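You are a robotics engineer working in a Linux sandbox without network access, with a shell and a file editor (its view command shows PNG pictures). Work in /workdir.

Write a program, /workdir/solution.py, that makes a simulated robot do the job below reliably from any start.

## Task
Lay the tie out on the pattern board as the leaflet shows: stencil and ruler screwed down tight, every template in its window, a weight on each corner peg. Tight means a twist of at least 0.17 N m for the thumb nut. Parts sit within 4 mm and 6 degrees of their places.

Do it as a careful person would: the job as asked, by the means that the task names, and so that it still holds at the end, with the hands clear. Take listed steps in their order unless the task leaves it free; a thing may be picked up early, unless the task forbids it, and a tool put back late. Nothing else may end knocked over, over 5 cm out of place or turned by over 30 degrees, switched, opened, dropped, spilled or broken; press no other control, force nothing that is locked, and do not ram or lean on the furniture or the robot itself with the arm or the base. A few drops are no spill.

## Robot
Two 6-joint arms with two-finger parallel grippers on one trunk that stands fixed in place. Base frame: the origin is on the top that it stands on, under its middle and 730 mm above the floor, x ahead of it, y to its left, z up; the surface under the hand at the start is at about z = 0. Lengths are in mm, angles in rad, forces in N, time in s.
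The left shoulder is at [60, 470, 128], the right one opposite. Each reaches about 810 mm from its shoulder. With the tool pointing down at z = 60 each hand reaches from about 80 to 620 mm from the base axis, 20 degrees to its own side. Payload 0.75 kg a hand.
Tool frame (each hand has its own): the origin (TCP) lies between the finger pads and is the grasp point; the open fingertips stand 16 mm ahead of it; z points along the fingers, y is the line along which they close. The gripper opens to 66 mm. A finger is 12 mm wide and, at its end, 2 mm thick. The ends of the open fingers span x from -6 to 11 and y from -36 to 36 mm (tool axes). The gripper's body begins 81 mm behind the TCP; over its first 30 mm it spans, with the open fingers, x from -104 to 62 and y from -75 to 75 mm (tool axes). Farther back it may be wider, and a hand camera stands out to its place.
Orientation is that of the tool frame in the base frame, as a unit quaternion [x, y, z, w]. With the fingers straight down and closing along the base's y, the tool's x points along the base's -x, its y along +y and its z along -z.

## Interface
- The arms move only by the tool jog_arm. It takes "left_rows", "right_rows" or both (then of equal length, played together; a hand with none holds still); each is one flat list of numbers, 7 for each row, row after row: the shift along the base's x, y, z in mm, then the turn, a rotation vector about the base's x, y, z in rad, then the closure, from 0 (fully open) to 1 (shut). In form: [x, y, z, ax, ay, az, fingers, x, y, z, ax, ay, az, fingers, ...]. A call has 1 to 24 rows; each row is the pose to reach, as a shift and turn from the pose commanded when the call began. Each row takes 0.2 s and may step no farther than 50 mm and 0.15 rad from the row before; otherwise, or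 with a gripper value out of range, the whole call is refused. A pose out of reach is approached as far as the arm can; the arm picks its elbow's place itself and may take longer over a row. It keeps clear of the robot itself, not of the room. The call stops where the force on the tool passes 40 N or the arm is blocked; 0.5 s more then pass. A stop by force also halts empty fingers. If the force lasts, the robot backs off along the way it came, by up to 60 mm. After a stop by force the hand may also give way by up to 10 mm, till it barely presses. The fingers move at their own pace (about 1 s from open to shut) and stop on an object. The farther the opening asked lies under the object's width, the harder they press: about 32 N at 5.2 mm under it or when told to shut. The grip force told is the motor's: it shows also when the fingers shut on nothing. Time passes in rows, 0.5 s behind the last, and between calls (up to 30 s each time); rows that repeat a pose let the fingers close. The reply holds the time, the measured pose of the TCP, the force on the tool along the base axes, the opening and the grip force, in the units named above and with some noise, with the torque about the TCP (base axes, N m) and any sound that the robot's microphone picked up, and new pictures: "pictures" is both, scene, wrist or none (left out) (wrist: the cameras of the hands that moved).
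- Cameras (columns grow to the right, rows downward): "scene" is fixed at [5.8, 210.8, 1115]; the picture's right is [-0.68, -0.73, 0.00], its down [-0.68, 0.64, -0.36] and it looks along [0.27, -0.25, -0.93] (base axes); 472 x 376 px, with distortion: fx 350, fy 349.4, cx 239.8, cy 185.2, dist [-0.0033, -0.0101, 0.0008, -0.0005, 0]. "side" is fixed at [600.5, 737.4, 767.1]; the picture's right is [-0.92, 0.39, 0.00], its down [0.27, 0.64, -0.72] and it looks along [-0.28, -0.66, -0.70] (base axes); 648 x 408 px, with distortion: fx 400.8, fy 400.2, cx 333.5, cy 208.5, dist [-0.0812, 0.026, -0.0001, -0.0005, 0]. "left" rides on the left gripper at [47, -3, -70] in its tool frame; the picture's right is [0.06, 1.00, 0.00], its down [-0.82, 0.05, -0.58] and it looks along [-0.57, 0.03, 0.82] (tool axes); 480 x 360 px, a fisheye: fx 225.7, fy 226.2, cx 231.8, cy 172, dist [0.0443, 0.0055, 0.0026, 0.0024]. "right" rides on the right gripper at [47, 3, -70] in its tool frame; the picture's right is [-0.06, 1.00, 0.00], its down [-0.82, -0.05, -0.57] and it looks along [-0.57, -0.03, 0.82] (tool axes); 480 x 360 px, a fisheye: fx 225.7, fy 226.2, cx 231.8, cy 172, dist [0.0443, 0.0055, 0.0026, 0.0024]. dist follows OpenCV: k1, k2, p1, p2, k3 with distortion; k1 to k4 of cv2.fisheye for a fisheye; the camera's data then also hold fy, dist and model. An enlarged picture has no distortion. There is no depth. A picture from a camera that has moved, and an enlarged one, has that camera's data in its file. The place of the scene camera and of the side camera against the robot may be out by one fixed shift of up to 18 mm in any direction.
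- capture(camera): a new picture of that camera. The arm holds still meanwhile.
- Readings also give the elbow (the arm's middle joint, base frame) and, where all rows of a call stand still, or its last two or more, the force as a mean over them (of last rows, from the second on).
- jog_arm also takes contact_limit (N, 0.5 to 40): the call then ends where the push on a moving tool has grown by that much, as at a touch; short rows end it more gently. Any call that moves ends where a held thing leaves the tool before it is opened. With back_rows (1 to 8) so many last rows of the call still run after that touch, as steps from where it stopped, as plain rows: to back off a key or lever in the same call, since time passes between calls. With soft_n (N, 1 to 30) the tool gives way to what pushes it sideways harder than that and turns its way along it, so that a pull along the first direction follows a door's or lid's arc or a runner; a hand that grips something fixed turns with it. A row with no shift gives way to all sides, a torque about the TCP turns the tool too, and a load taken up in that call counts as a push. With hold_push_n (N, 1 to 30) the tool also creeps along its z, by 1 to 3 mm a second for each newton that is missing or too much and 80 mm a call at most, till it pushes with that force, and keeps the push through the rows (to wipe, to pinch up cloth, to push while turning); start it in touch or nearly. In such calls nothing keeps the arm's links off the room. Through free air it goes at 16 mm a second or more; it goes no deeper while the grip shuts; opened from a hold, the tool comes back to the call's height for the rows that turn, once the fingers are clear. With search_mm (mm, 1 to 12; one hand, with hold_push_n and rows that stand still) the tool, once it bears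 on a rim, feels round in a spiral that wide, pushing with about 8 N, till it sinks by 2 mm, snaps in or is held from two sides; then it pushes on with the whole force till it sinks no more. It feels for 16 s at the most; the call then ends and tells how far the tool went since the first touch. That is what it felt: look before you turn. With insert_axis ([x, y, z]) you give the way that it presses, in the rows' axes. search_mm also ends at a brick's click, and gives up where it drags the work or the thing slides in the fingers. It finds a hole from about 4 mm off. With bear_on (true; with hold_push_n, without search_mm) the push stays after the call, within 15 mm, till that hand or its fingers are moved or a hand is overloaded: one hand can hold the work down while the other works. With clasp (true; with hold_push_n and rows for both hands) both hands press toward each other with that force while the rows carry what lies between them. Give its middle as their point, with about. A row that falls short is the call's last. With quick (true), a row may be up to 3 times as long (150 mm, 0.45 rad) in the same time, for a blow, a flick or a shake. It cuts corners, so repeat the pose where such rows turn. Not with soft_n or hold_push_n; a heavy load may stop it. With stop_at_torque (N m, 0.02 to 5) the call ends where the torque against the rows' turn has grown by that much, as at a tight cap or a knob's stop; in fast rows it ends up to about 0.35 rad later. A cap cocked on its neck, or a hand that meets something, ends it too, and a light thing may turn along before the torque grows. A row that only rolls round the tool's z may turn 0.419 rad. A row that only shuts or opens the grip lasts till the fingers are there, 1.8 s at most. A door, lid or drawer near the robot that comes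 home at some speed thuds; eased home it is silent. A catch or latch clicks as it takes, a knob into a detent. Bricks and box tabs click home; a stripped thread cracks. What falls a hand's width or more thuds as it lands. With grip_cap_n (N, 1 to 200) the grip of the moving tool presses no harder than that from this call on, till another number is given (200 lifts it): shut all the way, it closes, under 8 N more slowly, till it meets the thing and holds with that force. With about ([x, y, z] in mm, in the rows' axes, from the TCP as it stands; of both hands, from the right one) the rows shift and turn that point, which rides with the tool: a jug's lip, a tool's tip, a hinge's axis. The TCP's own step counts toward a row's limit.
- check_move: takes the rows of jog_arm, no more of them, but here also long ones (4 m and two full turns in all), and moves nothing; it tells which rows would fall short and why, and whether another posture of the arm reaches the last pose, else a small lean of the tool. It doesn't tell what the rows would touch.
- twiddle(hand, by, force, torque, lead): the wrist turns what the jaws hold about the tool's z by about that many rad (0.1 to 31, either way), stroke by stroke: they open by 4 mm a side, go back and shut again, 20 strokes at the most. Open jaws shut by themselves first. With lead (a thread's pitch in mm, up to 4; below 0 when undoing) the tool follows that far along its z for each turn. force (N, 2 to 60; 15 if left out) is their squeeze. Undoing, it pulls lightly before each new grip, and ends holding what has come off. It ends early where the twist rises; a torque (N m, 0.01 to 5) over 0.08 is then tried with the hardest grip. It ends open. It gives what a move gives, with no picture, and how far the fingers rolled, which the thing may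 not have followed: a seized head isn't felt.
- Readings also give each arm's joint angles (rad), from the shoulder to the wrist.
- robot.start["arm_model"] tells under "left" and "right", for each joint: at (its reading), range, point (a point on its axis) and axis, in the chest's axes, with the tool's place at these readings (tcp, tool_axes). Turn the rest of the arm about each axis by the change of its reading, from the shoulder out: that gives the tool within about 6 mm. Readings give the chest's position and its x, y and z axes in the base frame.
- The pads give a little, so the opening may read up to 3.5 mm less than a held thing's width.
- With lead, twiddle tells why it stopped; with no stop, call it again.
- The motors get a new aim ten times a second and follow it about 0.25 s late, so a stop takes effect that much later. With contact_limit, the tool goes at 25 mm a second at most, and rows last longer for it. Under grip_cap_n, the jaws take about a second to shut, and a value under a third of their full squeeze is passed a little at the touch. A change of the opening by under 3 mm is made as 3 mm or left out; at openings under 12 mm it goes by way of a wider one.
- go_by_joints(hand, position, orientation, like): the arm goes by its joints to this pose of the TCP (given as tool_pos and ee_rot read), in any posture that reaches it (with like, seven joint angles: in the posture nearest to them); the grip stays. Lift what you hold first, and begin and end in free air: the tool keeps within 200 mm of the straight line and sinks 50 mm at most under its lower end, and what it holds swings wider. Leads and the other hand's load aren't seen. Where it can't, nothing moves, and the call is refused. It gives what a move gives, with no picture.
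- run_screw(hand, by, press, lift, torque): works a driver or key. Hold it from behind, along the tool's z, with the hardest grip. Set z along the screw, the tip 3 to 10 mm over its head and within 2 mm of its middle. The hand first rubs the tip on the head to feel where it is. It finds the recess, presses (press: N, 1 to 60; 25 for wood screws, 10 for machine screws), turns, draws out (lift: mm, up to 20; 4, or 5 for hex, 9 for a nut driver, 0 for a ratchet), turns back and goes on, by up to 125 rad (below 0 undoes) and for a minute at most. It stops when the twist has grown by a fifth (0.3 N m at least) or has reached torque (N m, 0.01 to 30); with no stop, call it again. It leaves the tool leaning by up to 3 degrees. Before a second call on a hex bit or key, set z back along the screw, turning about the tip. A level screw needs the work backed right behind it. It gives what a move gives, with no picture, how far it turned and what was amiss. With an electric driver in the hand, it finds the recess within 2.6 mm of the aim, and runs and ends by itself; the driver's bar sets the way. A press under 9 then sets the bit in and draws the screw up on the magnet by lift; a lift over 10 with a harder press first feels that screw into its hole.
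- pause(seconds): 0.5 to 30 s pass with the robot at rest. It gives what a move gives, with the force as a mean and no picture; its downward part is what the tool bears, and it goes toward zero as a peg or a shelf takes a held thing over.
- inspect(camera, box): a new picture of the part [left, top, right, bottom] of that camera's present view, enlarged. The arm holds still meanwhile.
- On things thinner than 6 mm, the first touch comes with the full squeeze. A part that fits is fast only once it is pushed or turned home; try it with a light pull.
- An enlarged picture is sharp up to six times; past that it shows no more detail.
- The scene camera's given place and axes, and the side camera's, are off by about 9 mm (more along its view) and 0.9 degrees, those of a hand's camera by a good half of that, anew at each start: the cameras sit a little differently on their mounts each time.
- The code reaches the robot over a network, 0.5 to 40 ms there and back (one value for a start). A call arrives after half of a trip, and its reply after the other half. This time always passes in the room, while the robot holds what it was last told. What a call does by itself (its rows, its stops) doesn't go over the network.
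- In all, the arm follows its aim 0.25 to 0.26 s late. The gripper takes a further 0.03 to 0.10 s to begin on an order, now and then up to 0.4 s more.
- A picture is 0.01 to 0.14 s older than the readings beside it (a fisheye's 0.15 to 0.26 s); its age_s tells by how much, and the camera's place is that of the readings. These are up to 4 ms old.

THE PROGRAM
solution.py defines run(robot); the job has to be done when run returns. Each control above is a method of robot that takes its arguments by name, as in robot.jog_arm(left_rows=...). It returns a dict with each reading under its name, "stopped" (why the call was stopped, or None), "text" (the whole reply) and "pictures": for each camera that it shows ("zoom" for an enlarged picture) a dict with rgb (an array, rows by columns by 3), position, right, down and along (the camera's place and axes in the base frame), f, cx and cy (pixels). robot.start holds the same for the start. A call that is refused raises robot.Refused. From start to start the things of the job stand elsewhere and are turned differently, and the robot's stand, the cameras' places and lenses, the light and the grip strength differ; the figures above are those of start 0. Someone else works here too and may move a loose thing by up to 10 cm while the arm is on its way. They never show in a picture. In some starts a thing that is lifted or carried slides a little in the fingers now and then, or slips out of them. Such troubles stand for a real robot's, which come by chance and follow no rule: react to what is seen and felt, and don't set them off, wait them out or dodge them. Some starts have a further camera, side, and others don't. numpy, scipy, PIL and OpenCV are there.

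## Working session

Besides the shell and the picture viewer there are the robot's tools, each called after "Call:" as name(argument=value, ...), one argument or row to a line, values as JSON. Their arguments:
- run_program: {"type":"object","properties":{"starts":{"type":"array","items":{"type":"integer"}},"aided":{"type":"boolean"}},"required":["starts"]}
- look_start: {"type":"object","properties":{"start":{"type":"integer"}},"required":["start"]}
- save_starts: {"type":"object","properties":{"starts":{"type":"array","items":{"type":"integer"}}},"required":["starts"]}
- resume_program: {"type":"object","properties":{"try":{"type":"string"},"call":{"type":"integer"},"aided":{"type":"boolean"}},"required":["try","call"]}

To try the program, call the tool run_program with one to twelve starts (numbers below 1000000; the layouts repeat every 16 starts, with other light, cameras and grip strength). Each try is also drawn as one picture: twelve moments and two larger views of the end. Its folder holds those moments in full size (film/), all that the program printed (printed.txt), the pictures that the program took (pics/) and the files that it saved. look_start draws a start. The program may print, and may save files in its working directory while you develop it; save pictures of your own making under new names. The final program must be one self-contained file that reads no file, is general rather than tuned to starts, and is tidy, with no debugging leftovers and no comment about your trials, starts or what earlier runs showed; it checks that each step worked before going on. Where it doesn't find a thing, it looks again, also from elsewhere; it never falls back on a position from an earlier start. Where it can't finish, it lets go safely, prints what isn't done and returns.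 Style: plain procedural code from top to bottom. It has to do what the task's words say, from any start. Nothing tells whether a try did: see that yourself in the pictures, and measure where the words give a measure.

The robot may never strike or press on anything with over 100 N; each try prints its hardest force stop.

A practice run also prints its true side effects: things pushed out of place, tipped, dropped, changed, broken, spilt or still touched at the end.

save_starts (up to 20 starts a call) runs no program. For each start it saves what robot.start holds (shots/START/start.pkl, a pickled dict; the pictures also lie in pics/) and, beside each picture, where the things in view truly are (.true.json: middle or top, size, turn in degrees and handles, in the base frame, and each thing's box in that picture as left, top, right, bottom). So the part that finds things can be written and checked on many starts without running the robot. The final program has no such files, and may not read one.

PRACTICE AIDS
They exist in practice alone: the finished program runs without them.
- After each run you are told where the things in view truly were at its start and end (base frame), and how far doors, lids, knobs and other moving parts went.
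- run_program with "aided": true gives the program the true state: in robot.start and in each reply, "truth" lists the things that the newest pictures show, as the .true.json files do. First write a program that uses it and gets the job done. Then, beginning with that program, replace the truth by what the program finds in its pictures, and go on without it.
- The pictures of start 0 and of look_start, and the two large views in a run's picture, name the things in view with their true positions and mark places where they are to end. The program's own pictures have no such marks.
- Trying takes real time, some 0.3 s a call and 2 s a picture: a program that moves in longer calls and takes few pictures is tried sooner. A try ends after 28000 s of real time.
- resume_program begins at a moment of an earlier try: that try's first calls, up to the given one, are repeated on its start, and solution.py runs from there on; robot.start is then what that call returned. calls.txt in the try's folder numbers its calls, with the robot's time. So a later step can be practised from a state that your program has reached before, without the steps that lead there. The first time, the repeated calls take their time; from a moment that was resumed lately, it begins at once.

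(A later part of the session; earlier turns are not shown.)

```bash
cd /workdir; cat dev/p4_handle.py
```

```text
# ---------------------------------------------------------------- the job and the search for its parts

LOOKOUTS = ((300, 250, 0.0), (440, 250, 0.0), (140, 250, 0.0), (300, 40, -1.0), (420, 430, 1.0), (270, 470, 2.4), (170, 100, 1.5))


def new_job(robot):
    def part(kind, x, y, z):
        return SimpleNamespace(kind=kind, goal=flat(x, y, z), pose=None, done=False)

    parts = [part('stencil', 0, 0, 0), part('ruler', STUDS[0][0], 0, STENCIL_THICK)]
    parts += [part('nut', *at, NUT_SEAT) for at in STUDS]
    parts += [part(colour, *centroid(WINDOWS[colour]), 0) for colour in ('blue', 'red', 'orange', 'purple', 'yellow', 'teal', 'pink')]
    parts += [part('weight', *at, 0) for at in PEGS]
    return SimpleNamespace(robot=robot, arms=[new_arm(robot, hand) for hand in ('left', 'right')], parts=parts, board=None,
                           errors=np.zeros(30), spread=np.diag(np.r_[BOARD_DOUBT, ARM_DOUBT, ARM_DOUBT] ** 2),
                           sightings=[], failed=[])


def above(pose, height):
    return frame(EZ * height) @ pose


def rise(arm, level):
    if arm.pose[2, 3] < level - 4:
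        move(arm, above(arm.pose, level - arm.pose[2, 3]), 15)


def arm_beside(job, pose):
    return job.arms[int(pose[1, 3] < 0)]


def make_way(job, arm):
    for other in job.arms:
        if other is not arm and other.side * other.pose[1, 3] < 400:
            rise(other, 130)
            rest(other)


def lookouts(job, arms, stands):
    """Gives each arm with what its camera sees from one stand after another."""
    for arm in arms:
        make_way(job, arm)
        rise(arm, 130)
        for x, y, yaw in stands:
            move(arm, pointing(x, arm.side * y, 230, arm.side * yaw))
            set_fingers(arm, WIDEST)
            yield arm, look(arm)


def board_in(view):
    fits = [measured(view, 'board', pose, 15, (1, 1, 5), 15) for place in patches(view, 'board', np.array([400, 0, BOARD_TOP]), 400)
            for pose in likely_poses(view, 'board', place, [0])[:2]]
    best = best_of(fits)
    dbg('board in',best['share'],best['count'],best['merit'])
    return flat(*best['pose'][:2, 3], BOARD_TOP, yaw_of(best['pose'])) if best['count'] > 60 else None


def find_board(job):
    picture = job.robot.capture(camera='scene')['pictures']['scene']
    job.board = board_in(dict(prepared(picture, white_of(picture['rgb'])), eye=read_pose(picture)))
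    views = lookouts(job, job.arms, LOOKOUTS[:4])
    while job.board is None and (outlook := next(views, None)):
        job.board = board_in(outlook[1])
    job.first_board = job.board
    return job.board is not None


def convincing(found):
    return found['share'] > 0.6 and found['count'] > 45 and found['merit'] > 0.3


def close_up(arm, kind, place, margin):
    return look(arm) if RADIUS_OF[kind] > 100 else look(arm, place, RADIUS_OF[kind] + margin)


def levelled(kind, pose):
    """The pose of a round part, spun about its axis so that its y is level."""
    return pose @ flat(0, 0, 0, np.arctan2(pose[2, 1], pose[2, 0])) if kind in ROUND else pose


def spot(job, arm, view):
    """Looks closely at each patch that has the tint of a missing part and isn't a known one."""
    eye = view['eye'][:3, 3]
    for kind in sorted({part.kind for part in job.parts if part.pose is None}):
        kin = [part for part in job.parts if part.kind == kind]
        for place in patches(view, kind, np.r_[eye[:2], 14.0], 330):
            if np.all(np.abs(carried(inv(job.board), place)[:2]) < (110, 190)):
                place = eye + (place - eye) * (eye[2] - BOARD_TOP - 14) / (eye[2] - place[2])
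            missing = [part for part in kin if part.pose is None]
            if missing and all(norm((place - part.pose[:3, 3])[:2]) > 20 for part in kin if part.pose is not None):
                found = recognise(view if RADIUS_OF[kind] > 100 else close_up(arm, kind, place, 20), kind, place)
                dbg('spot',kind,place,found['share'],found['count'],found['merit'],np.degrees(tilt_of(found['pose'])),found['pose'][:3,3])
                missing[0].pose = levelled(kind, found['pose']) if convincing(found) else None


def survey(job, arms):
    """Looks for the parts whose places aren't known, from ever more stands."""
    for stands in (LOOKOUTS[:3], LOOKOUTS[3:]):
        views = lookouts(job, arms, stands)
        while any(part.pose is None for part in job.parts) and (outlook := next(views, None)):
            spot(job, *outlook)


def seek(job, arm, part):
    """Looks for a part that was last known under the hand: from right above first, then from elsewhere."""
    part.pose = None
    for level in (130, 210):
        if part.pose is None and posture(arm, above(arm.pose, level - arm.pose[2, 3])) is not None:
            rise(arm, level)
            set_fingers(arm, WIDEST)
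            spot(job, arm, look(arm))
    survey(job, sorted(job.arms, key=lambda other: other is not arm))


def hidden(job, arm, view, kind):
    """The view with the held part and those on the board as things that may hide this kind of part."""
    hiding = [(part.kind, job.board @ part.goal) for part in job.parts if part.done and part.kind != kind]
    hiding += [('board', job.board)] * (kind != 'board')
    hiding += [(arm.held.kind, arm.pose @ arm.hold)] if arm.held else []
    return dict(view, blockers=view['blockers'] + [placed(SHAPES[name], inv(view['eye']) @ pose) for name, pose in hiding])


def follow_board(job, arm, view, kind):
    """The board lies loose, so it is sighted anew, by itself or by the stencil on it, wherever the hand works on it."""
    view = hidden(job, arm, view, kind)
    for shift, degrees, slack in ((1.5, 0.5, 3), (6, 2.5, None), (25, 6, None)):
        found = measured(view, kind, job.board, (shift, shift, 0.5), (0.15, 0.15, degrees), slack)
        dbg('sighted',kind,found['share'],found['count'],(inv(job.board)@found['pose'])[:3,3],np.degrees(turn_of(inv(job.board)@found['pose'])))
        if found['share'] > 0.55 and found['count'] > 25 + 2 * shift:
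            job.board = flat(*found['pose'][:2, 3], BOARD_TOP, yaw_of(found['pose']))
            return found['pose']
    return job.board


# ---------------------------------------------------------------- choosing grips

HAND = np.array([(x, y, z) for x in np.linspace(-104, 62, 6) for y in np.linspace(-75, 75, 5) for z in (-81, -170)] + [(70, 0, -60)])
QUARTERS, TWELFTHS = np.arange(4) * np.pi / 2, np.arange(12) * np.pi / 6


def nearness(job, points, but=None):
    """How near each point is to the nearest known part, seen from above."""
    return np.min([norm((points - part.pose[:3, 3])[:, :2], axis=1) - RADIUS_OF[part.kind]
                   for part in job.parts if part.pose is not None and part is not but] + [np.full(len(points), 999)], 0)


def room(job, arm, pose):
    """How far the hand and what it holds stay from what is on the table, the arm's foot, the trunk and the leaflet."""
    points = carried(pose, HAND)
    over_board_ = np.all(np.abs(carried(inv(job.board), points)[:, :2]) < (130, 210), 1)
    gap = (points[:, 2] - np.where(over_board_, 56, np.where(nearness(job, points) < 20, 40, 18))).min()
    if arm.held:
        points = np.vstack([points, carried(pose @ arm.hold, BODIES[arm.held.kind][0][0])])
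    x, y, z = carried(inv(job.board), points).T
    return min(gap, norm((points - arm.shoulder)[:, :2], axis=1).min() - 85, norm(points[:, :2], axis=1).min() - 55,
               np.maximum(140 + 0.5 * z - x, np.abs(y) - 220).min())


def strain(job, arm, pose):
    """How awkward a pose is for an arm; infinite where it can't be taken."""
    gap = room(job, arm, pose)
    angles = posture(arm, pose) if gap > 0 else None
    if angles is None:
        return np.inf
    stretch = norm(carried(pose, WRIST) - arm.shoulder)
    return (max(0, (stretch - 555) / 30, (230 - stretch) / 50) ** 2 + max(0, 1 - gap / 30) + (angles[5] / 2.4) ** 4
            + (tilt_of(pose @ DOWN) / 0.35) ** 2)


def grips(kind, tilt=0.0):
    """The poses of the tool in the part's axes in which the part can be held, each with the width between the pads."""
    def grip(x, y, z, yaw, lean=0.0, depth=5.0):
        return pointing(x, y, z, yaw) @ frame(axes=turn(EY * lean)) @ frame((-PAD_X, 0, depth - TIP))

    leans = (0, 0.2, -0.2, 0.38, -0.38)
    if kind in WINDOWS:
        return [(grip(0, 0, 15.5, yaw, lean, 5 - 4 * abs(lean)), width) for yaw, width in zip(QUARTERS, (10, 14) * 2) for lean in leans]
    if kind == 'stencil':
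        return [(grip(*STENCIL_HANDLE, 13, yaw, lean, 5 - 4 * abs(lean)), 32) for yaw in QUARTERS[::2] for lean in leans]
    if kind == 'ruler':
        return [(grip(0, 0, 3, yaw), 45) for yaw in QUARTERS[1::2]]
    if kind == 'weight':
        return [(grip(0, 0, 4.5, yaw), 50) for yaw in TWELFTHS]
    if tilt < 0.3:
        return [(grip(0, 0, 9, yaw, lean), 24.7) for yaw in TWELFTHS for lean in leans]
    return [(frame(EZ * 10, turn(EY * (tilt - lean))) @ grip(0, 0, 0, yaw, depth=4), 24.7)
            for yaw in QUARTERS[::2] for lean in (0.65, 0.55, 0.45, 0.3, 0.15, 0, -0.2, -0.4)]


def cheapest(options):
    return min(options, key=lambda option: option[0], default=(np.inf, None, None, None))


def easiest(job, arm, kind, pose, grip):
    """The least strain with which an arm can put a part there in this grip, and the part's pose for it."""
    options = [flat(*pose[:3, 3], yaw) @ frame(axes=pose[:3, :3]) for yaw in (TWELFTHS if kind in ROUND else [0])]
    return cheapest((strain(job, arm, option @ grip), option) for option in options)


def taking(job, arm, part, pose, grip, width):
    """How awkward it is to take a part in a grip, neighbours beside the fingers and failed tries counted in."""
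    tool = pose @ grip
    fingers = carried(tool, [(PAD_X, side * (width / 2 + 12), TIP) for side in (-1, 1)])
    crowding = np.clip(1 - nearness(job, fingers, part).min() / 12, 0, 2) * (part.kind in ROUND)
    repeats = sum(norm((tool - failed)[:3, 3]) < 15 and abs(tool[:3, 1] @ failed[:3, 1]) > 0.8 for failed in job.failed)
    return strain(job, arm, tool) / 2 + crowding + 0.7 * repeats


def best_grip(job, arms, part, pose, goal):
    """The cost, arm, grip and width with which a part is best brought from one pose to another."""
    options, endings = [], {}
    for arm in arms:
        for number, (grip, width) in enumerate(grips(part.kind)):
            key = (arm.hand, round(grip[2, 0], 2) if part.kind in ROUND else number)
            if key not in endings:
                endings[key] = easiest(job, arm, part.kind, goal, grip)[0]
            if endings[key] < np.inf:
                options.append((endings[key] + taking(job, arm, part, pose, grip, width), arm, grip, width))
    return cheapest(options)


def free_spot(job, part, spots):
    """The first of these places that has room for a part, or else the roomiest."""
    gaps = np.minimum(nearness(job, np.array(spots, float), part), RADIUS_OF[part.kind] + 30)
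    return spots[gaps.argmax()]


# ---------------------------------------------------------------- picking up and setting down

def travel(job, arm, pose):
    """Goes to a pose over the top of everything on the table, by a way that leaves room."""
    def lifted(pose):
        low = lowest(arm.held.kind, pose @ arm.hold) if arm.held else pose[2, 3] - TIP - 10
        return above(pose, max(0, 64 - low))

    if norm((pose - arm.pose)[:2, 3]) > 12 or max(miss(arm, pose)[2:]) > 10:
        rise(arm, lifted(arm.pose)[2, 3])
        fix_command(arm)
        end = lifted(pose)
        if min(room(job, arm, chain(arm, angles + arm.offsets)[0]) for angles in route(arm, end, 30)) < 0:
            hub = (330, arm.side * 250, max(arm.pose[2, 3], end[2, 3]))
            move(arm, frame(hub, arm.pose[:3, :3]))
            move(arm, frame(hub, end[:3, :3]))
        move(arm, end)
    if miss(arm, pose)[1] > 4:
        move(arm, pose, 15)


def measure_hold(arm):
    """Sees where the held part is in the hand, in which it may have slid. Tells whether it was made out."""
    kind, pose = arm.held.kind, arm.pose @ arm.hold
    view = close_up(arm, kind, carried(pose, EZ * 5), 8)
    found = likelier(measured(view, kind, pose, (1.5, 1.5, 0.1), (0.1, 0.1, 1.5), 2.5), measured(view, kind, pose, 3, 5))
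    dbg('hold',found['share'],found['count'],found['merit'],(inv(pose)@found['pose'])[:3,3],np.degrees(turn_of(inv(pose)@found['pose'])))
    if found['share'] > 0.5:
        arm.hold = inv(arm.pose) @ found['pose']
    return found['share'] > 0.5


def locate(job, arm, part):
    """Measures a part from close by. Tells whether it still lies about as it did; if it is gone, it is sought."""
    before = part.pose
    place = carried(before, EZ * (10 if part.kind == 'nut' else 5))
    found = recognise(close_up(arm, part.kind, place, 15), part.kind, place)
    dbg('locate',part.kind,found['share'],found['count'],found['merit'],found['pose'][:3,3],(found['pose']-before)[:3,3],np.degrees(tilt_of(found['pose'])))
    if not convincing(found):
        seek(job, arm, part)
        return False
    spins = TWELFTHS if part.kind in ROUND else [0, np.pi] if part.kind == 'ruler' else [0]
    poses = [levelled(part.kind, found['pose']) @ flat(0, 0, 0, spin) for spin in spins]
    change, part.pose = cheapest((norm(turn_of(pose @ inv(before))), pose) for pose in poses)
    if change > 0.45:
        part.pose = poses[0]
    return change <= 0.45


def pick(job, arm, part, grip, width):
    """Takes a part in a grip and lifts it. Tells whether the hand has it."""
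    make_way(job, arm)
    travel(job, arm, above(part.pose @ grip, 55))
    set_fingers(arm, width + 18, grip_cap_n=200)
    if not locate(job, arm, part) or strain(job, arm, part.pose @ grip) == np.inf:
        return False
    tool = part.pose @ grip
    settle(arm, tool @ frame(-EZ * 20), (2, 3, 2, 2.5), 4)
    move(arm, tool, 7, contact_limit=6)
    settle(arm, tool, (1.5, 1.2, 1.5, 1.5), 6)
    dbg('at grip',miss(arm,tool))
    if max(miss(arm, tool)[:2]) < 3.5:
        set_fingers(arm, 0)
    dbg('closed',arm.opening,miss(arm,tool))
    if not -3 < arm.opening - width < 2:
        job.failed.append(tool)
        set_fingers(arm, width + 18)
        move(arm, arm.pose @ frame(-EZ * 25), 8)
        return False
    left_over = twist_of(inv(arm.pose) @ tool) * [1, 0, 1, 0, 1, 0]
    arm.held, arm.hold = part, screw(left_over) @ inv(grip)
    move(arm, above(arm.pose, 25), 8)
    return True


def ease(arm):
    """Takes the push off whatever the tool bears on."""
    jog(arm, [arm.angles - SHOULDER * play(arm) / 2] * 2)


def let_go(arm, spare):
    ease(arm)
    arm.held.pose, arm.held = levelled(arm.held.kind, arm.pose @ arm.hold), None
    set_fingers(arm, arm.opening + spare)
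    move(arm, arm.pose @ frame(-EZ * 22), 7)


def set_down(job, arm, pose):
    travel(job, arm, above(pose @ inv(arm.hold), 14))
    measure_hold(arm)
    tool = pose @ inv(arm.hold)
    settle(arm, above(tool, 6), (2, 2, 3, 2), 2)
    move(arm, above(tool, -2), 4, contact_limit=4)
    dbg('set down',(arm.pose@arm.hold-pose)[:3,3])
    let_go(arm, 14)
```

```bash
cd /workdir; cat dev/p5_fit.py dev/p6_run.py dev/z_log.py dev/rp.py dev/mk.sh dev/t51.py
```

```text
# ---------------------------------------------------------------- fitting parts

ENTRY = dict({colour: 6.0 for colour in WINDOWS}, stencil=STUD_HIGH, ruler=STUD_HIGH - STENCIL_THICK,
             nut=STUD_HIGH - NUT_SEAT, weight=PEG_HIGH)
NUT_ROOM = 38.0
RELAYS = [(140, 0, 0), (130, 70, 0), (130, -70, 0), (100, 0, 0)]
ROLL, TIGHT = 2.7, 0.2  # half of a stroke's turn; the least twist to ask for, with a margin


def lever(arm):
    return norm((arm.pose[:3, 3] - arm.shoulder)[:2])


def press(arm, depth):
    """Lowers the tool by the shoulder alone, which disturbs its place least, till it is that deep or bears on something."""
    level, aim = arm.pose[2, 3] - depth, arm.angles + SHOULDER * play(arm)
    for _ in range(9):
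        aim = aim + SHOULDER * 3 / lever(arm)
        reply = jog(arm, [aim])
        if arm.pose[2, 3] < level or reply['stopped'] or reply[arm.hand + '_ft_force'][2] > 5:
            break


def insert(job, arm, part):
    """Brings the held part over its place and taps till it sinks in, then lets go. Tells whether it did."""
    entry, inlay = ENTRY[part.kind], part.kind in WINDOWS
    goal = easiest(job, arm, part.kind, job.board @ part.goal, inv(arm.hold))[1]
    seat, random = inv(job.board) @ goal, np.random.default_rng(len(job.failed))
    within = (1.5, 1.5, 4, 1.5) if part.kind == 'weight' else (0.6, 1.3, 4 if part.kind == 'nut' else 0.4, 1.2)
    travel(job, arm, above(goal @ inv(arm.hold), entry + 12))

    def offset():
        return (arm.pose @ arm.hold - goal)[:3, 3]

    for tap in range(15):
        if tap % 3 == 0:
            view = look(arm)
            measure_hold(arm)
            goal = follow_board(job, arm, view, 'stencil' if inlay else 'board') @ seat
        aside = frame(np.r_[random.normal(size=2) * 0.5 * (tap > 1), entry])
        angles = solved(arm, aside @ goal @ inv(arm.hold), arm.angles + arm.offsets)
        start = chain(arm, angles - SHOULDER * (4.5 if inlay else 2.5) / lever(arm))[0]
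        n=len(LOG)  # dev
        move(arm, start, 6)
        settle(arm, start, within)
        n=len(LOG)-n; s0=np.r_[offset(),np.degrees(turn_of(inv(goal)@arm.pose@arm.hold))]  # dev
        press(arm, offset()[2] - (0.5 if inlay else entry - 3))
        dbg('tap',n,s0,offset())
        if offset()[2] < (1.2 if inlay else entry - 2.8):
            break
        move(arm, above(arm.pose, entry + 4 - offset()[2]), 6)
    else:
        return False
    if not inlay:
        move(arm, frame([*offset()[:2], 6 if part.kind == 'nut' else -2]) @ goal @ inv(arm.hold), 4)
        dbg('down',offset())
    let_go(arm, 6 if part.kind == 'ruler' else 10)
    return True


def roll(arm, to, step, **options):
    """Turns the last joint alone, so that the tool stays in its place."""
    count = int(abs(to - arm.aim[5]) / step) + 1
    return jog(arm, [np.r_[arm.aim[:5], angle] for angle in np.linspace(arm.aim[5], to, count + 1)[1:]], **options)


def sight_nut(job, arm, part):
    """Measures a nut on its stud; the board is taken to have gone along with it. Tells whether it was made out."""
    view = look(arm, carried(part.pose, EZ * NUT_HIGH), 22)
    for shift, slack in ((1.5, 3), (4, None)):
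        found = measured(view, 'nut', part.pose, (shift, shift, 1.5), (0.1, 0.1, 9), slack)
        dbg('  nut',found['share'],(found['pose']-job.board@part.goal)[:3,3],[(t['centre'],t['yaw'],t['tilt']) for t in TRUTH.get('now',[]) if t['name']=='thumb nut' and norm((t['centre']-part.pose[:3,3])[:2])<30])
        if found['share'] > 0.5:
            part.pose = flat(*found['pose'][:3, 3])
            job.board = frame((part.pose - job.board @ part.goal)[:3, 3] * [1, 1, 0]) @ job.board
            return True
    return False


def screw_down(job, arm, part):
    """Runs a nut down its stud stroke by stroke, then tightens it with the hardest grip. Tells whether it is tight."""
    seat = (job.board @ part.goal)[2, 3]
    level, part.pose = seat + 3.5 + TIP, flat(*part.pose[:3, 3])
    seated, hard_strokes, confirmed, unseen = False, 0, 0, 0
    make_way(job, arm)
    for stroke in range(26):
        start = ROLL - 0.8 * ((hard_strokes + unseen) % 4) * (seated or unseen > 0)
        if stroke == 0 or arm.adrift and not seated:
            rise(arm, level + 30)
            travel(job, arm, pointing(*part.pose[:2, 3], level + 30, bearing(arm, part.pose[:3, 3]) + start))
            fix_command(arm)
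        if abs(arm.opening - NUT_ROOM) > 3:
            set_fingers(arm, NUT_ROOM)
        roll(arm, start, 0.4)
        unseen = 0 if sight_nut(job, arm, part) else unseen + 1
        if unseen == 3:
            break
        if unseen:
            continue
        tool = pointing(*part.pose[:2, 3], level, yaw_of(arm.pose @ DOWN))
        if miss(arm, tool)[1] > 9:
            move(arm, tool, 6)
        n=len(LOG)  # dev
        settle(arm, tool, (1.0, 1.5, 9, 1.2))
        set_fingers(arm, 0, grip_cap_n=200 if seated else 14)
        dbg('  shut',len(LOG)-n,arm.opening,(arm.pose-tool)[:3,3],miss(arm,tool)[3])
        if seated:
            reply = roll(arm, arm.aim[5] - 0.4, 0.03, stop_at_torque=max(TIGHT, TIGHT + 0.04 - 0.015 * hard_strokes))
        else:
            reply = roll(arm, -ROLL, 0.4 if part.pose[2, 3] > seat + 1.7 else 0.16, stop_at_torque=0.1)
        dbg('stroke',seated,(arm.pose-tool)[:3,3],miss(arm,tool)[3],arm.angles[5],arm.opening,reply[arm.hand+'_grasp_force'],reply[arm.hand+'_wrist_torque'][2],(reply['stopped'] or '')[:50],reply.get('sound') or '')
        twisted = 'torque' in (reply['stopped'] or '')
        hard_strokes, confirmed = hard_strokes + seated, confirmed + (seated and twisted)
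        seated = twisted or seated and (confirmed > 0 or reply[arm.hand + '_wrist_torque'][2] > 0.08)
        set_fingers(arm, NUT_ROOM)
        if confirmed == 2:
            break
    rise(arm, level + 25)
    if unseen:
        seek(job, arm, part)
    return confirmed == 2


def in_place(job, arm, part):
    """Tells whether the hand's camera sees the part lie in its place."""
    view = look(arm)
    close = view if RADIUS_OF[part.kind] > 100 else close_up(arm, part.kind, carried(job.board @ part.goal, EZ * 5), 12)
    goal = follow_board(job, arm, view, 'stencil' if part.kind in WINDOWS else 'board') @ part.goal
    close = hidden(job, arm, close, part.kind)
    seated = measured(close, part.kind, goal, (0.8, 0.8, 0.1), (0.1, 0.1, 1), 2)
    found = likelier(seated, measured(close, part.kind, goal, 2, 4, 3))
    off = inv(goal) @ found['pose']
    dbg('verify',part.kind,found is seated,seated['merit'],found['share'],found['count'],found['merit'],off[:3,3],np.degrees(turn_of(off)))
    return found['share'] > 0.6 and norm(off[:3, 3]) < 3 and tilt_of(off) < 0.05


def verify(job, arm, part):
    """Checks a part's place from where the hand is, and if that fails from other sides."""
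    rise(arm, 105)
    place = (job.board @ part.goal)[:3, 3]
    way = bearing(arm, place)
    stands = [pointing(*(place - turn(EZ * way) @ EX * 25)[:2], 110, way + spin) for spin in (0, 1.4, -1.4)]
    part.done = in_place(job, arm, part)
    for stand in stands:
        if not part.done and strain(job, arm, stand) < np.inf:
            travel(job, arm, stand)
            part.done = in_place(job, arm, part)
    if part.done:
        part.pose = job.board @ part.goal
    else:
        seek(job, arm, part)


def stand_up(job, part):
    """Takes a fallen nut with the hand leaning one way, and sets it down with the hand leaning the other way."""
    tilt = tilt_of(part.pose)
    cost, arm, grip, width = cheapest((taking(job, arm, part, part.pose, grip, width) + 8 * max(0.6, tilt_of(grip @ DOWN)), arm, grip, width)
                                      for arm in job.arms for grip, width in grips('nut', tilt))
    dbg('STAND UP',arm.hand,cost,np.degrees(tilt),np.degrees(tilt_of(part.pose@grip@DOWN)))
    if cost < np.inf and pick(job, arm, part, grip, width):
        place = free_spot(job, part, [carried(job.board, (x, arm.side * y, MAT_TOP - BOARD_TOP)) for x, y in ((0, 290), (-50, 340), (60, 260))])
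        left = max(0, tilt_of(grip @ DOWN) - 0.68)
        pose = frame(place, turn(-EY * left))
        set_down(job, arm, easiest(job, arm, 'nut', above(pose, MAT_TOP - lowest('nut', pose)), inv(arm.hold))[1])
        seek(job, arm, part)


def bring(job, part):
    """One step toward a part's place: stands it up, hands it over by way of the table, fits it or screws it down."""
    goal = job.board @ part.goal
    if part.kind == 'nut' and norm((part.pose - goal)[:2, 3]) < 11 and tilt_of(part.pose) < 0.5:
        arm, part.pose = arm_beside(job, goal), frame((*goal[:2, 3], part.pose[2, 3]))
        if screw_down(job, arm, part):
            verify(job, arm, part)
        return
    if part.kind == 'nut' and tilt_of(part.pose) > 0.3:
        stand_up(job, part)
        return
    takers = [arm_beside(job, goal)] if part.kind == 'nut' else job.arms
    plan, relay = best_grip(job, takers, part, part.pose, goal), None
    if plan[0] > 3:
        place = free_spot(job, part, RELAYS)
        stops = [flat(*place, yaw) for yaw in np.arange(1 if part.kind in ROUND else 8) * np.pi / 4]
        firsts = [best_grip(job, job.arms, part, part.pose, stop) for stop in stops]
        cost, first, stop = cheapest((first[0] + best_grip(job, takers, part, stop, goal)[0], first, stop)
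                                     for first, stop in zip(firsts, stops))
        if cost < plan[0] - 0.5:
            plan, relay = first, stop
    cost, arm, grip, width = plan
    dbg('INSTALL',part.kind,arm and arm.hand,cost,relay is not None,width,arm and np.degrees(tilt_of(grip@DOWN)))
    if cost == np.inf:
        part.pose = None
    elif pick(job, arm, part, grip, width):
        if relay is not None:
            set_down(job, arm, easiest(job, arm, part.kind, relay, inv(arm.hold))[1])
        elif not insert(job, arm, part):
            job.failed.append(part.pose @ grip)
            set_down(job, arm, part.pose)
        elif part.kind != 'nut':
            verify(job, arm, part)


def install(job, part):
    """Brings the nearest part of the right kind to this place, with several tries. Tells whether it is there."""
    for _ in range(10):
        kin = [other for other in job.parts if other.kind == part.kind and not other.done]
        if all(other.pose is None for other in kin):
            survey(job, job.arms)
        _, nearest = cheapest((norm((other.pose - job.board @ part.goal)[:3, 3]), other) for other in kin if other.pose is not None)[:2]
        if nearest is None:
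            return False
        part.pose, nearest.pose = nearest.pose, part.pose
        try:
            bring(job, part)
        except Dropped:
            arm = next(arm for arm in job.arms if arm.held)
            dbg('DROPPED',part.kind,arm.pose[:3,3])
            arm.held = None
            seek(job, arm, part)
        if part.done:
            return True
    return False


# ---------------------------------------------------------------- the job

def lay_out(job):
    """Does the leaflet's steps in their order, and stops at the first that can't be done."""
    for arm in job.arms:
        rest(arm)
    if not find_board(job):
        print('The pattern board was not found.')
        return
    for arm in job.arms:
        if not (calibrate(job, arm) or calibrate(job, arm)):
            print('The', arm.hand, 'arm could not be calibrated.')
            return
    survey(job, job.arms)
    for number, part in enumerate(job.parts):
        checkpoint('p%d'%number,job)  # dev
        if not install(job, part):
            return
    checkpoint('end',job)  # dev


def withdraw(job, arm):
    """Puts down whatever the hand still holds, and takes it clear of the table."""
    try:
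        if arm.held:
            set_down(job, arm, arm.held.pose)
    except Dropped:
        arm.held = None
    rise(arm, 130)
    set_fingers(arm, WIDEST)
    rest(arm)


def run(robot):
    job = new_job(robot)
    try:
        lay_out(job)
    except robot.Refused as refusal:
        print('The robot refused a move:', refusal)
    for arm in sorted(job.arms, key=lambda arm: arm.side * arm.pose[1, 3]):
        withdraw(job, arm)
    missing = [part.kind + ' template' * (part.kind in WINDOWS) for part in job.parts if not part.done]
    print('Not in place: ' + ', '.join(missing) if missing else 'The tie is laid out.')


# ---- dev harness
import pickle as _pk, traceback as _tb
LOG=[]; TRUTH={}; TAG=['']
class Proxy:
    def __init__(s,robot):
        s._r=robot; s.Refused=robot.Refused; s.start=robot.start; s._rec('start',{},robot.start)
    def _rec(s,name,kw,r):
        q=dict(r); q['pictures']={c:dict(p,rgb=cv2.imencode('.png',p['rgb'],[cv2.IMWRITE_PNG_COMPRESSION,1])[1]) for c,p in (r.get('pictures') or {}).items()} if not type(s._r).__name__=='Replay' else {}
        LOG.append(dict(name=name,kw=kw,r=q,tag=TAG[0]))
        if r.get('truth'): TRUTH['now']=r['truth']
        if r.get('stopped') and 'as much as was asked' not in r['stopped']: print('  [%d] STOPPED'%(len(LOG)-1),r['stopped'][:150])
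        for l in r['text'].split('\n'):
            if name=='jog_arm' and ('reach' in l or 'short' in l or 'sound' in l or 'heard' in l): print('  [%d]'%(len(LOG)-1),l[:200])
    def __getattr__(s,name):
        def f(**kw):
            try: r=getattr(s._r,name)(**kw)
            except s._r.Refused as e:
                LOG.append(dict(name=name,kw=kw,r=None,tag=str(e))); print('REFUSED',name,e); raise
            s._rec(name,kw,r); return r
        return f
def dbg(*a):
    print('[%d]'%(len(LOG)-1),*[np.round(x,2) if isinstance(x,(np.ndarray,float)) else x for x in a])
def checkpoint(name,job):
    rs=[(o,o.robot) for o in job.arms+[job]]
    for o,r in rs: o.robot=None
    _pk.dump((len(LOG)-1+BASE[0],job),open('cp_%s.pkl'%name,'wb')); print('checkpoint',name,len(LOG)-1+BASE[0])
    for o,r in rs: o.robot=r
BASE=[0]
def restore(robot,path):
    import glob
    n,job=_pk.load(open(sorted(glob.glob('/workdir/runs/'+path+'.pkl'))[-1],'rb')); BASE[0]=n; job.robot=robot
    for a in job.arms:
        a.robot=robot; p=a.pose; note(a,robot.start); print('restored',a.hand,np.round(np.abs(p-a.pose).max(),2))
    return job
VIEWS=[]
_look=look
def look(arm,*a,**k):
    v=_look(arm,*a,**k); VIEWS.append(dict(i=len(LOG)-1,tag=TAG[0],hand=arm.hand,eye=v['eye'],mount=arm.mount,opening=arm.opening,white=arm.white,pose=arm.pose,fits=[])); v['log']=VIEWS[-1]; return v
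_fit=fit
def fit(view,shape,pose,*a,**k):
    f=_fit(view,shape,pose,*a,**k)
    if 'log' in view: view['log']['fits'].append(([n for n in SHAPES if SHAPES[n]['point'] is shape['point']],pose,f['pose'],f['share'],f['merit'],f['count'])); view['log']['blockers']=[dict(hulls=b['hulls'],plates=[(p[0],None,p[2]) for p in b['plates']]) for b in view['blockers']]
    return f
_run=run
def run(robot):
    np.set_printoptions(suppress=True,precision=2,linewidth=200)
    try: _run(Proxy(robot))
    except Exception: print(_tb.format_exc())
    if not type(robot).__name__=='Replay': _pk.dump(LOG,open('log.pkl','wb')); _pk.dump(VIEWS,open('views.pkl','wb'))
import sys,pickle,time,glob; sys.path.insert(0,'/workdir/dev'); sys.path.insert(0,'/workdir')
from dv import *
def load(run):
    run=sorted(glob.glob('/workdir/runs/'+run+'*'))[0] if not run.startswith('/') else run
    return pickle.load(open(run+'/log.pkl','rb'))
def reply(e):
    r=dict(e['r']); r['pictures']={c:dict(p,rgb=cv2.imdecode(p['rgb'],1)) for c,p in r['pictures'].items()}; return r
def pic(e): return list(reply(e)['pictures'].values())[0]
class End(BaseException): pass
class Replay:
    replay=1
    class Refused(Exception): pass
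    def __init__(s,L,stop=None): s.L=L; s.i=0; s.stop=stop or len(L); s.start=reply(L[0])
    def __getattr__(s,name):
        def f(**kw):
            s.i+=1
            if s.i>=min(s.stop+1,len(s.L)) or s.L[s.i]['name']!=name: print('replay ends at',s.i,name); raise End()
            if s.L[s.i]['r'] is None: raise s.Refused(s.L[s.i]['tag'])
            return reply(s.L[s.i])
        return f
def build(*parts):
    import types; M=types.ModuleType('M'); src=''.join(open('/workdir/dev/'+p+'.py').read() for p in parts)
    open('/tmp/_m.py','w').write(src); exec(compile(src,'/tmp/_m.py','exec'),M.__dict__); return M
def views(run):
    run=sorted(glob.glob('/workdir/runs/'+run+'*'))[0]; return pickle.load(open(run+'/views.pkl','rb'))
def rebuilt(M,L,v,fingers=True):
    from numpy.linalg import inv
    return dict(M.prepared(pic(L[v['i']]),v['white'],[M.placed(M.finger_shape(v['opening']),inv(v['mount']))] if fingers else []),eye=v['eye'])
def sheet(M,run,lo,hi,path='/workdir/v/a1.png',cols=4,size=None,pick=None):
    L=load(run); ims=[];lab=[]
    for v in views(run):
        if (lo<=v['i']<=hi) if pick is None else v['i'] in pick:
            w=rebuilt(M,L,v); best={}
            for f in v['fits']:
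                if f[0] and (f[0][0] not in best or f[4]>best[f[0][0]][4]): best[f[0][0]]=f
            ims.append(show(M,w,[(M.SHAPES[k],f[2]) for k,f in best.items()])); lab.append('%d %s'%(v['i'],' '.join('%s %.2f'%(k,f[3]) for k,f in best.items())))
    mont(ims,path,cols,size,lab)
ALL=("p1_vision","p2_arm","p3_find","p4_handle","p5_fit")
#!/bin/sh
# usage: mk.sh parts... ; builds solution.py with the dev harness
cd /workdir && cat "$@" dev/z_log.py > solution.py && python3 -c "import solution"
import sys; sys.path.insert(0,'/workdir/dev')
from rp import *
from numpy.linalg import inv,norm
M=build(*ALL)
L=load('023_start0'); print([t for t in L[303]['r']['truth'] if 'nut' in t['name']])
for run,idx in (('023_start0',(184,311,325,347,210,275,292,303)),('023_start7',(224,248,257,413,423,431))):
  L=load(run)
  for v in views(run):
    if v['i'] in idx:
        w=rebuilt(M,L,v); f=max([f for f in v['fits'] if f[0] and f[0][0]=='nut'],key=lambda f:f[4]); P=w['eye']@f[2]; out=[]
        for r in (12.35,12.5):
            M.NUT_HEAD=M.raised(M.circle(r),5,15); s=M.nut_shape(); M.SHAPES['nut']=M.only(s,s['point'][:,2]>14.9)
            g=M.measured(w,'nut',P,(2,2,3),(.1,.1,9),3); out.append((g['pose'][:3,3].round(2),round(g['share'],2),round(g['merit'],2)))
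        print(run,v['i'],'eye z %.0f'%w['eye'][2,3],out)
sheet(M,'023_start7',0,0,pick=(90,224,248,257,295,413,423,431))
```

View /workdir/start0/pics/000_scene.png

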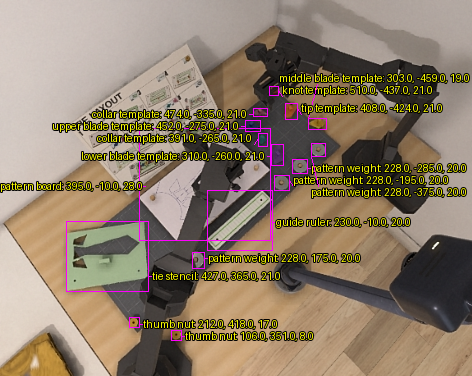

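```bash
cd /workdir; ls runs | tail -8; ls runs/024_start7; grep -n "checkpoint\|INSTALL\|DROPPED\|STAND\|verify" runs/024_start7/printed.txt | cut -c1-200
```

```text
022_start3
022_start8
023_start0
023_start7
024_start0
024_start14
024_start2
024_start7
calls.txt
cp_p0.pkl
cp_p1.pkl
cp_p10.pkl
cp_p11.pkl
cp_p12.pkl
cp_p13.pkl
cp_p14.pkl
cp_p2.pkl
cp_p3.pkl
cp_p4.pkl
cp_p5.pkl
cp_p6.pkl
cp_p7.pkl
cp_p8.pkl
cp_p9.pkl
film
film.png
log.pkl
pics
printed.txt
solution.py
views.pkl
21:checkpoint p0 156
22:[156] INSTALL stencil left 0.28 False 32 0.0
31:[181] verify stencil True 0.47 0.9 234 0.47 [-0.69  0.    0.09] [ 0.01 -0.04  0.01]
32:checkpoint p1 181
33:[181] INSTALL ruler left 0.88 False 45 0.0
42:[212] verify ruler True 0.82 0.93 338 0.82 [-0.08  0.05  0.01] [0.01 0.   0.09]
43:checkpoint p2 212
44:[212] INSTALL nut left 0.0 False 24.7 0.0
86:[303] verify nut True 0.52 0.95 76 0.52 [-0.12  0.14  0.04] [ 0.01 -0.01 -0.01]
87:checkpoint p3 303
88:[303] STAND UP left 14.8 90.05 11.46
95:[325] INSTALL nut left 0.51 True 24.7 0.0
101:[343] INSTALL nut right 0.23 False 24.7 0.0
150:[461] verify nut True 0.51 0.92 74 0.51 [-0.34  0.15  0.02] [ 0.   -0.   -0.05]
151:checkpoint p4 461
152:[461] INSTALL blue right 0.82 True 14 0.0
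158:[479] INSTALL blue left 0.35 False 10 0.0
166:[509] verify blue True 0.52 0.94 85 0.52 [1.14 0.04 0.18] [ 0.03 -0.08 -0.35]
167:checkpoint p5 509
168:[509] INSTALL red right 0.51 True 10 0.0
174:[527] INSTALL red left 0.25 False 10 0.0
183:[571] verify red True 0.68 1.0 91 0.68 [ 0.15 -1.93  0.23] [ 0.03 -0.06  0.24]
184:checkpoint p6 571
185:[571] INSTALL orange right 0.4 False 10 0.0
193:[598] verify orange True 0.68 0.94 104 0.68 [ 0.51 -0.36  0.05] [-0.01 -0.02 -0.01]
194:checkpoint p7 598
195:[598] INSTALL purple right 0.82 False 14 11.46
226:[806] INSTALL purple right 1.64 False 14 11.46
244:[911] verify purple False 0.41 0.88 107 0.58 [-0.96  1.45 -1.96] [-0.24  0.64  0.33]
245:checkpoint p8 911
246:[911] INSTALL yellow right 1.73 False 14 21.77
255:[938] verify yellow True 0.38 0.95 72 0.38 [-0.76 -1.43 -0.09] [-0.02 -0.03 -0.56]
256:checkpoint p9 938
257:[938] INSTALL teal right 0.51 True 10 0.0
263:[956] INSTALL teal left 0.29 False 10 0.0
295:[1148] INSTALL teal left 0.33 False 14 0.0
326:[1320] INSTALL teal left 1.0 False 10 0.0
344:[1404] verify teal True 0.54 0.72 60 0.54 [-0.23  1.38 -0.11] [ 0.02  0.01 -0.6 ]
345:checkpoint p10 1404
346:[1404] INSTALL pink right 0.6 True 14 0.0
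352:[1424] INSTALL pink left 0.97 False 14 0.0
354:[1433] INSTALL pink left 1.32 False 14 11.46
362:[1460] verify pink False 0.41 0.92 70 0.59 [-0.48  1.17  2.92] [ 4.3  -0.13  0.38]
364:[1463] verify pink True 0.43 1.0 61 0.43 [ 0.53  0.62 -0.15] [ 0.    0.08 -0.01]
365:checkpoint p11 1463
366:[1463] INSTALL weight left 0.03 False 50 0.0
375:[1485] verify weight True 0.44 0.87 74 0.44 [ 1.34 -0.24  0.19] [-0.03 -0.01  0.22]
376:checkpoint p12 1485
377:[1485] INSTALL weight right 0.02 False 50 0.0
386:[1509] verify weight False 0.51 0.95 84 0.74 [0.76 0.04 1.62] [-0.41 -0.04 -2.  ]
387:checkpoint p13 1509
388:[1509] INSTALL weight right 0.51 True 50 0.0
394:[1526] INSTALL weight left 0.96 False 50 0.0
403:[1557] verify weight True 0.48 0.83 74 0.48 [ 0.27 -1.01  0.14] [-0.03  0.   -0.36]
404:checkpoint p14 1557
405:[1557] INSTALL weight right 0.0 False 50 0.0
408:[1567] INSTALL weight right 0.0 False 50 0.0
411:[1574] INSTALL weight right 0.0 False 50 0.0
414:[1581] INSTALL weight right 0.0 False 50 0.0
417:[1588] INSTALL weight right 0.0 False 50 0.0
420:[1595] INSTALL weight right 0.0 False 50 0.0
424:[1606] INSTALL weight right 0.0 False 50 0.0
427:[1614] INSTALL weight right 0.0 False 50 0.0
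430:[1621] INSTALL weight right 0.0 False 50 0.0
433:[1628] INSTALL weight right 0.0 False 50 0.0
```

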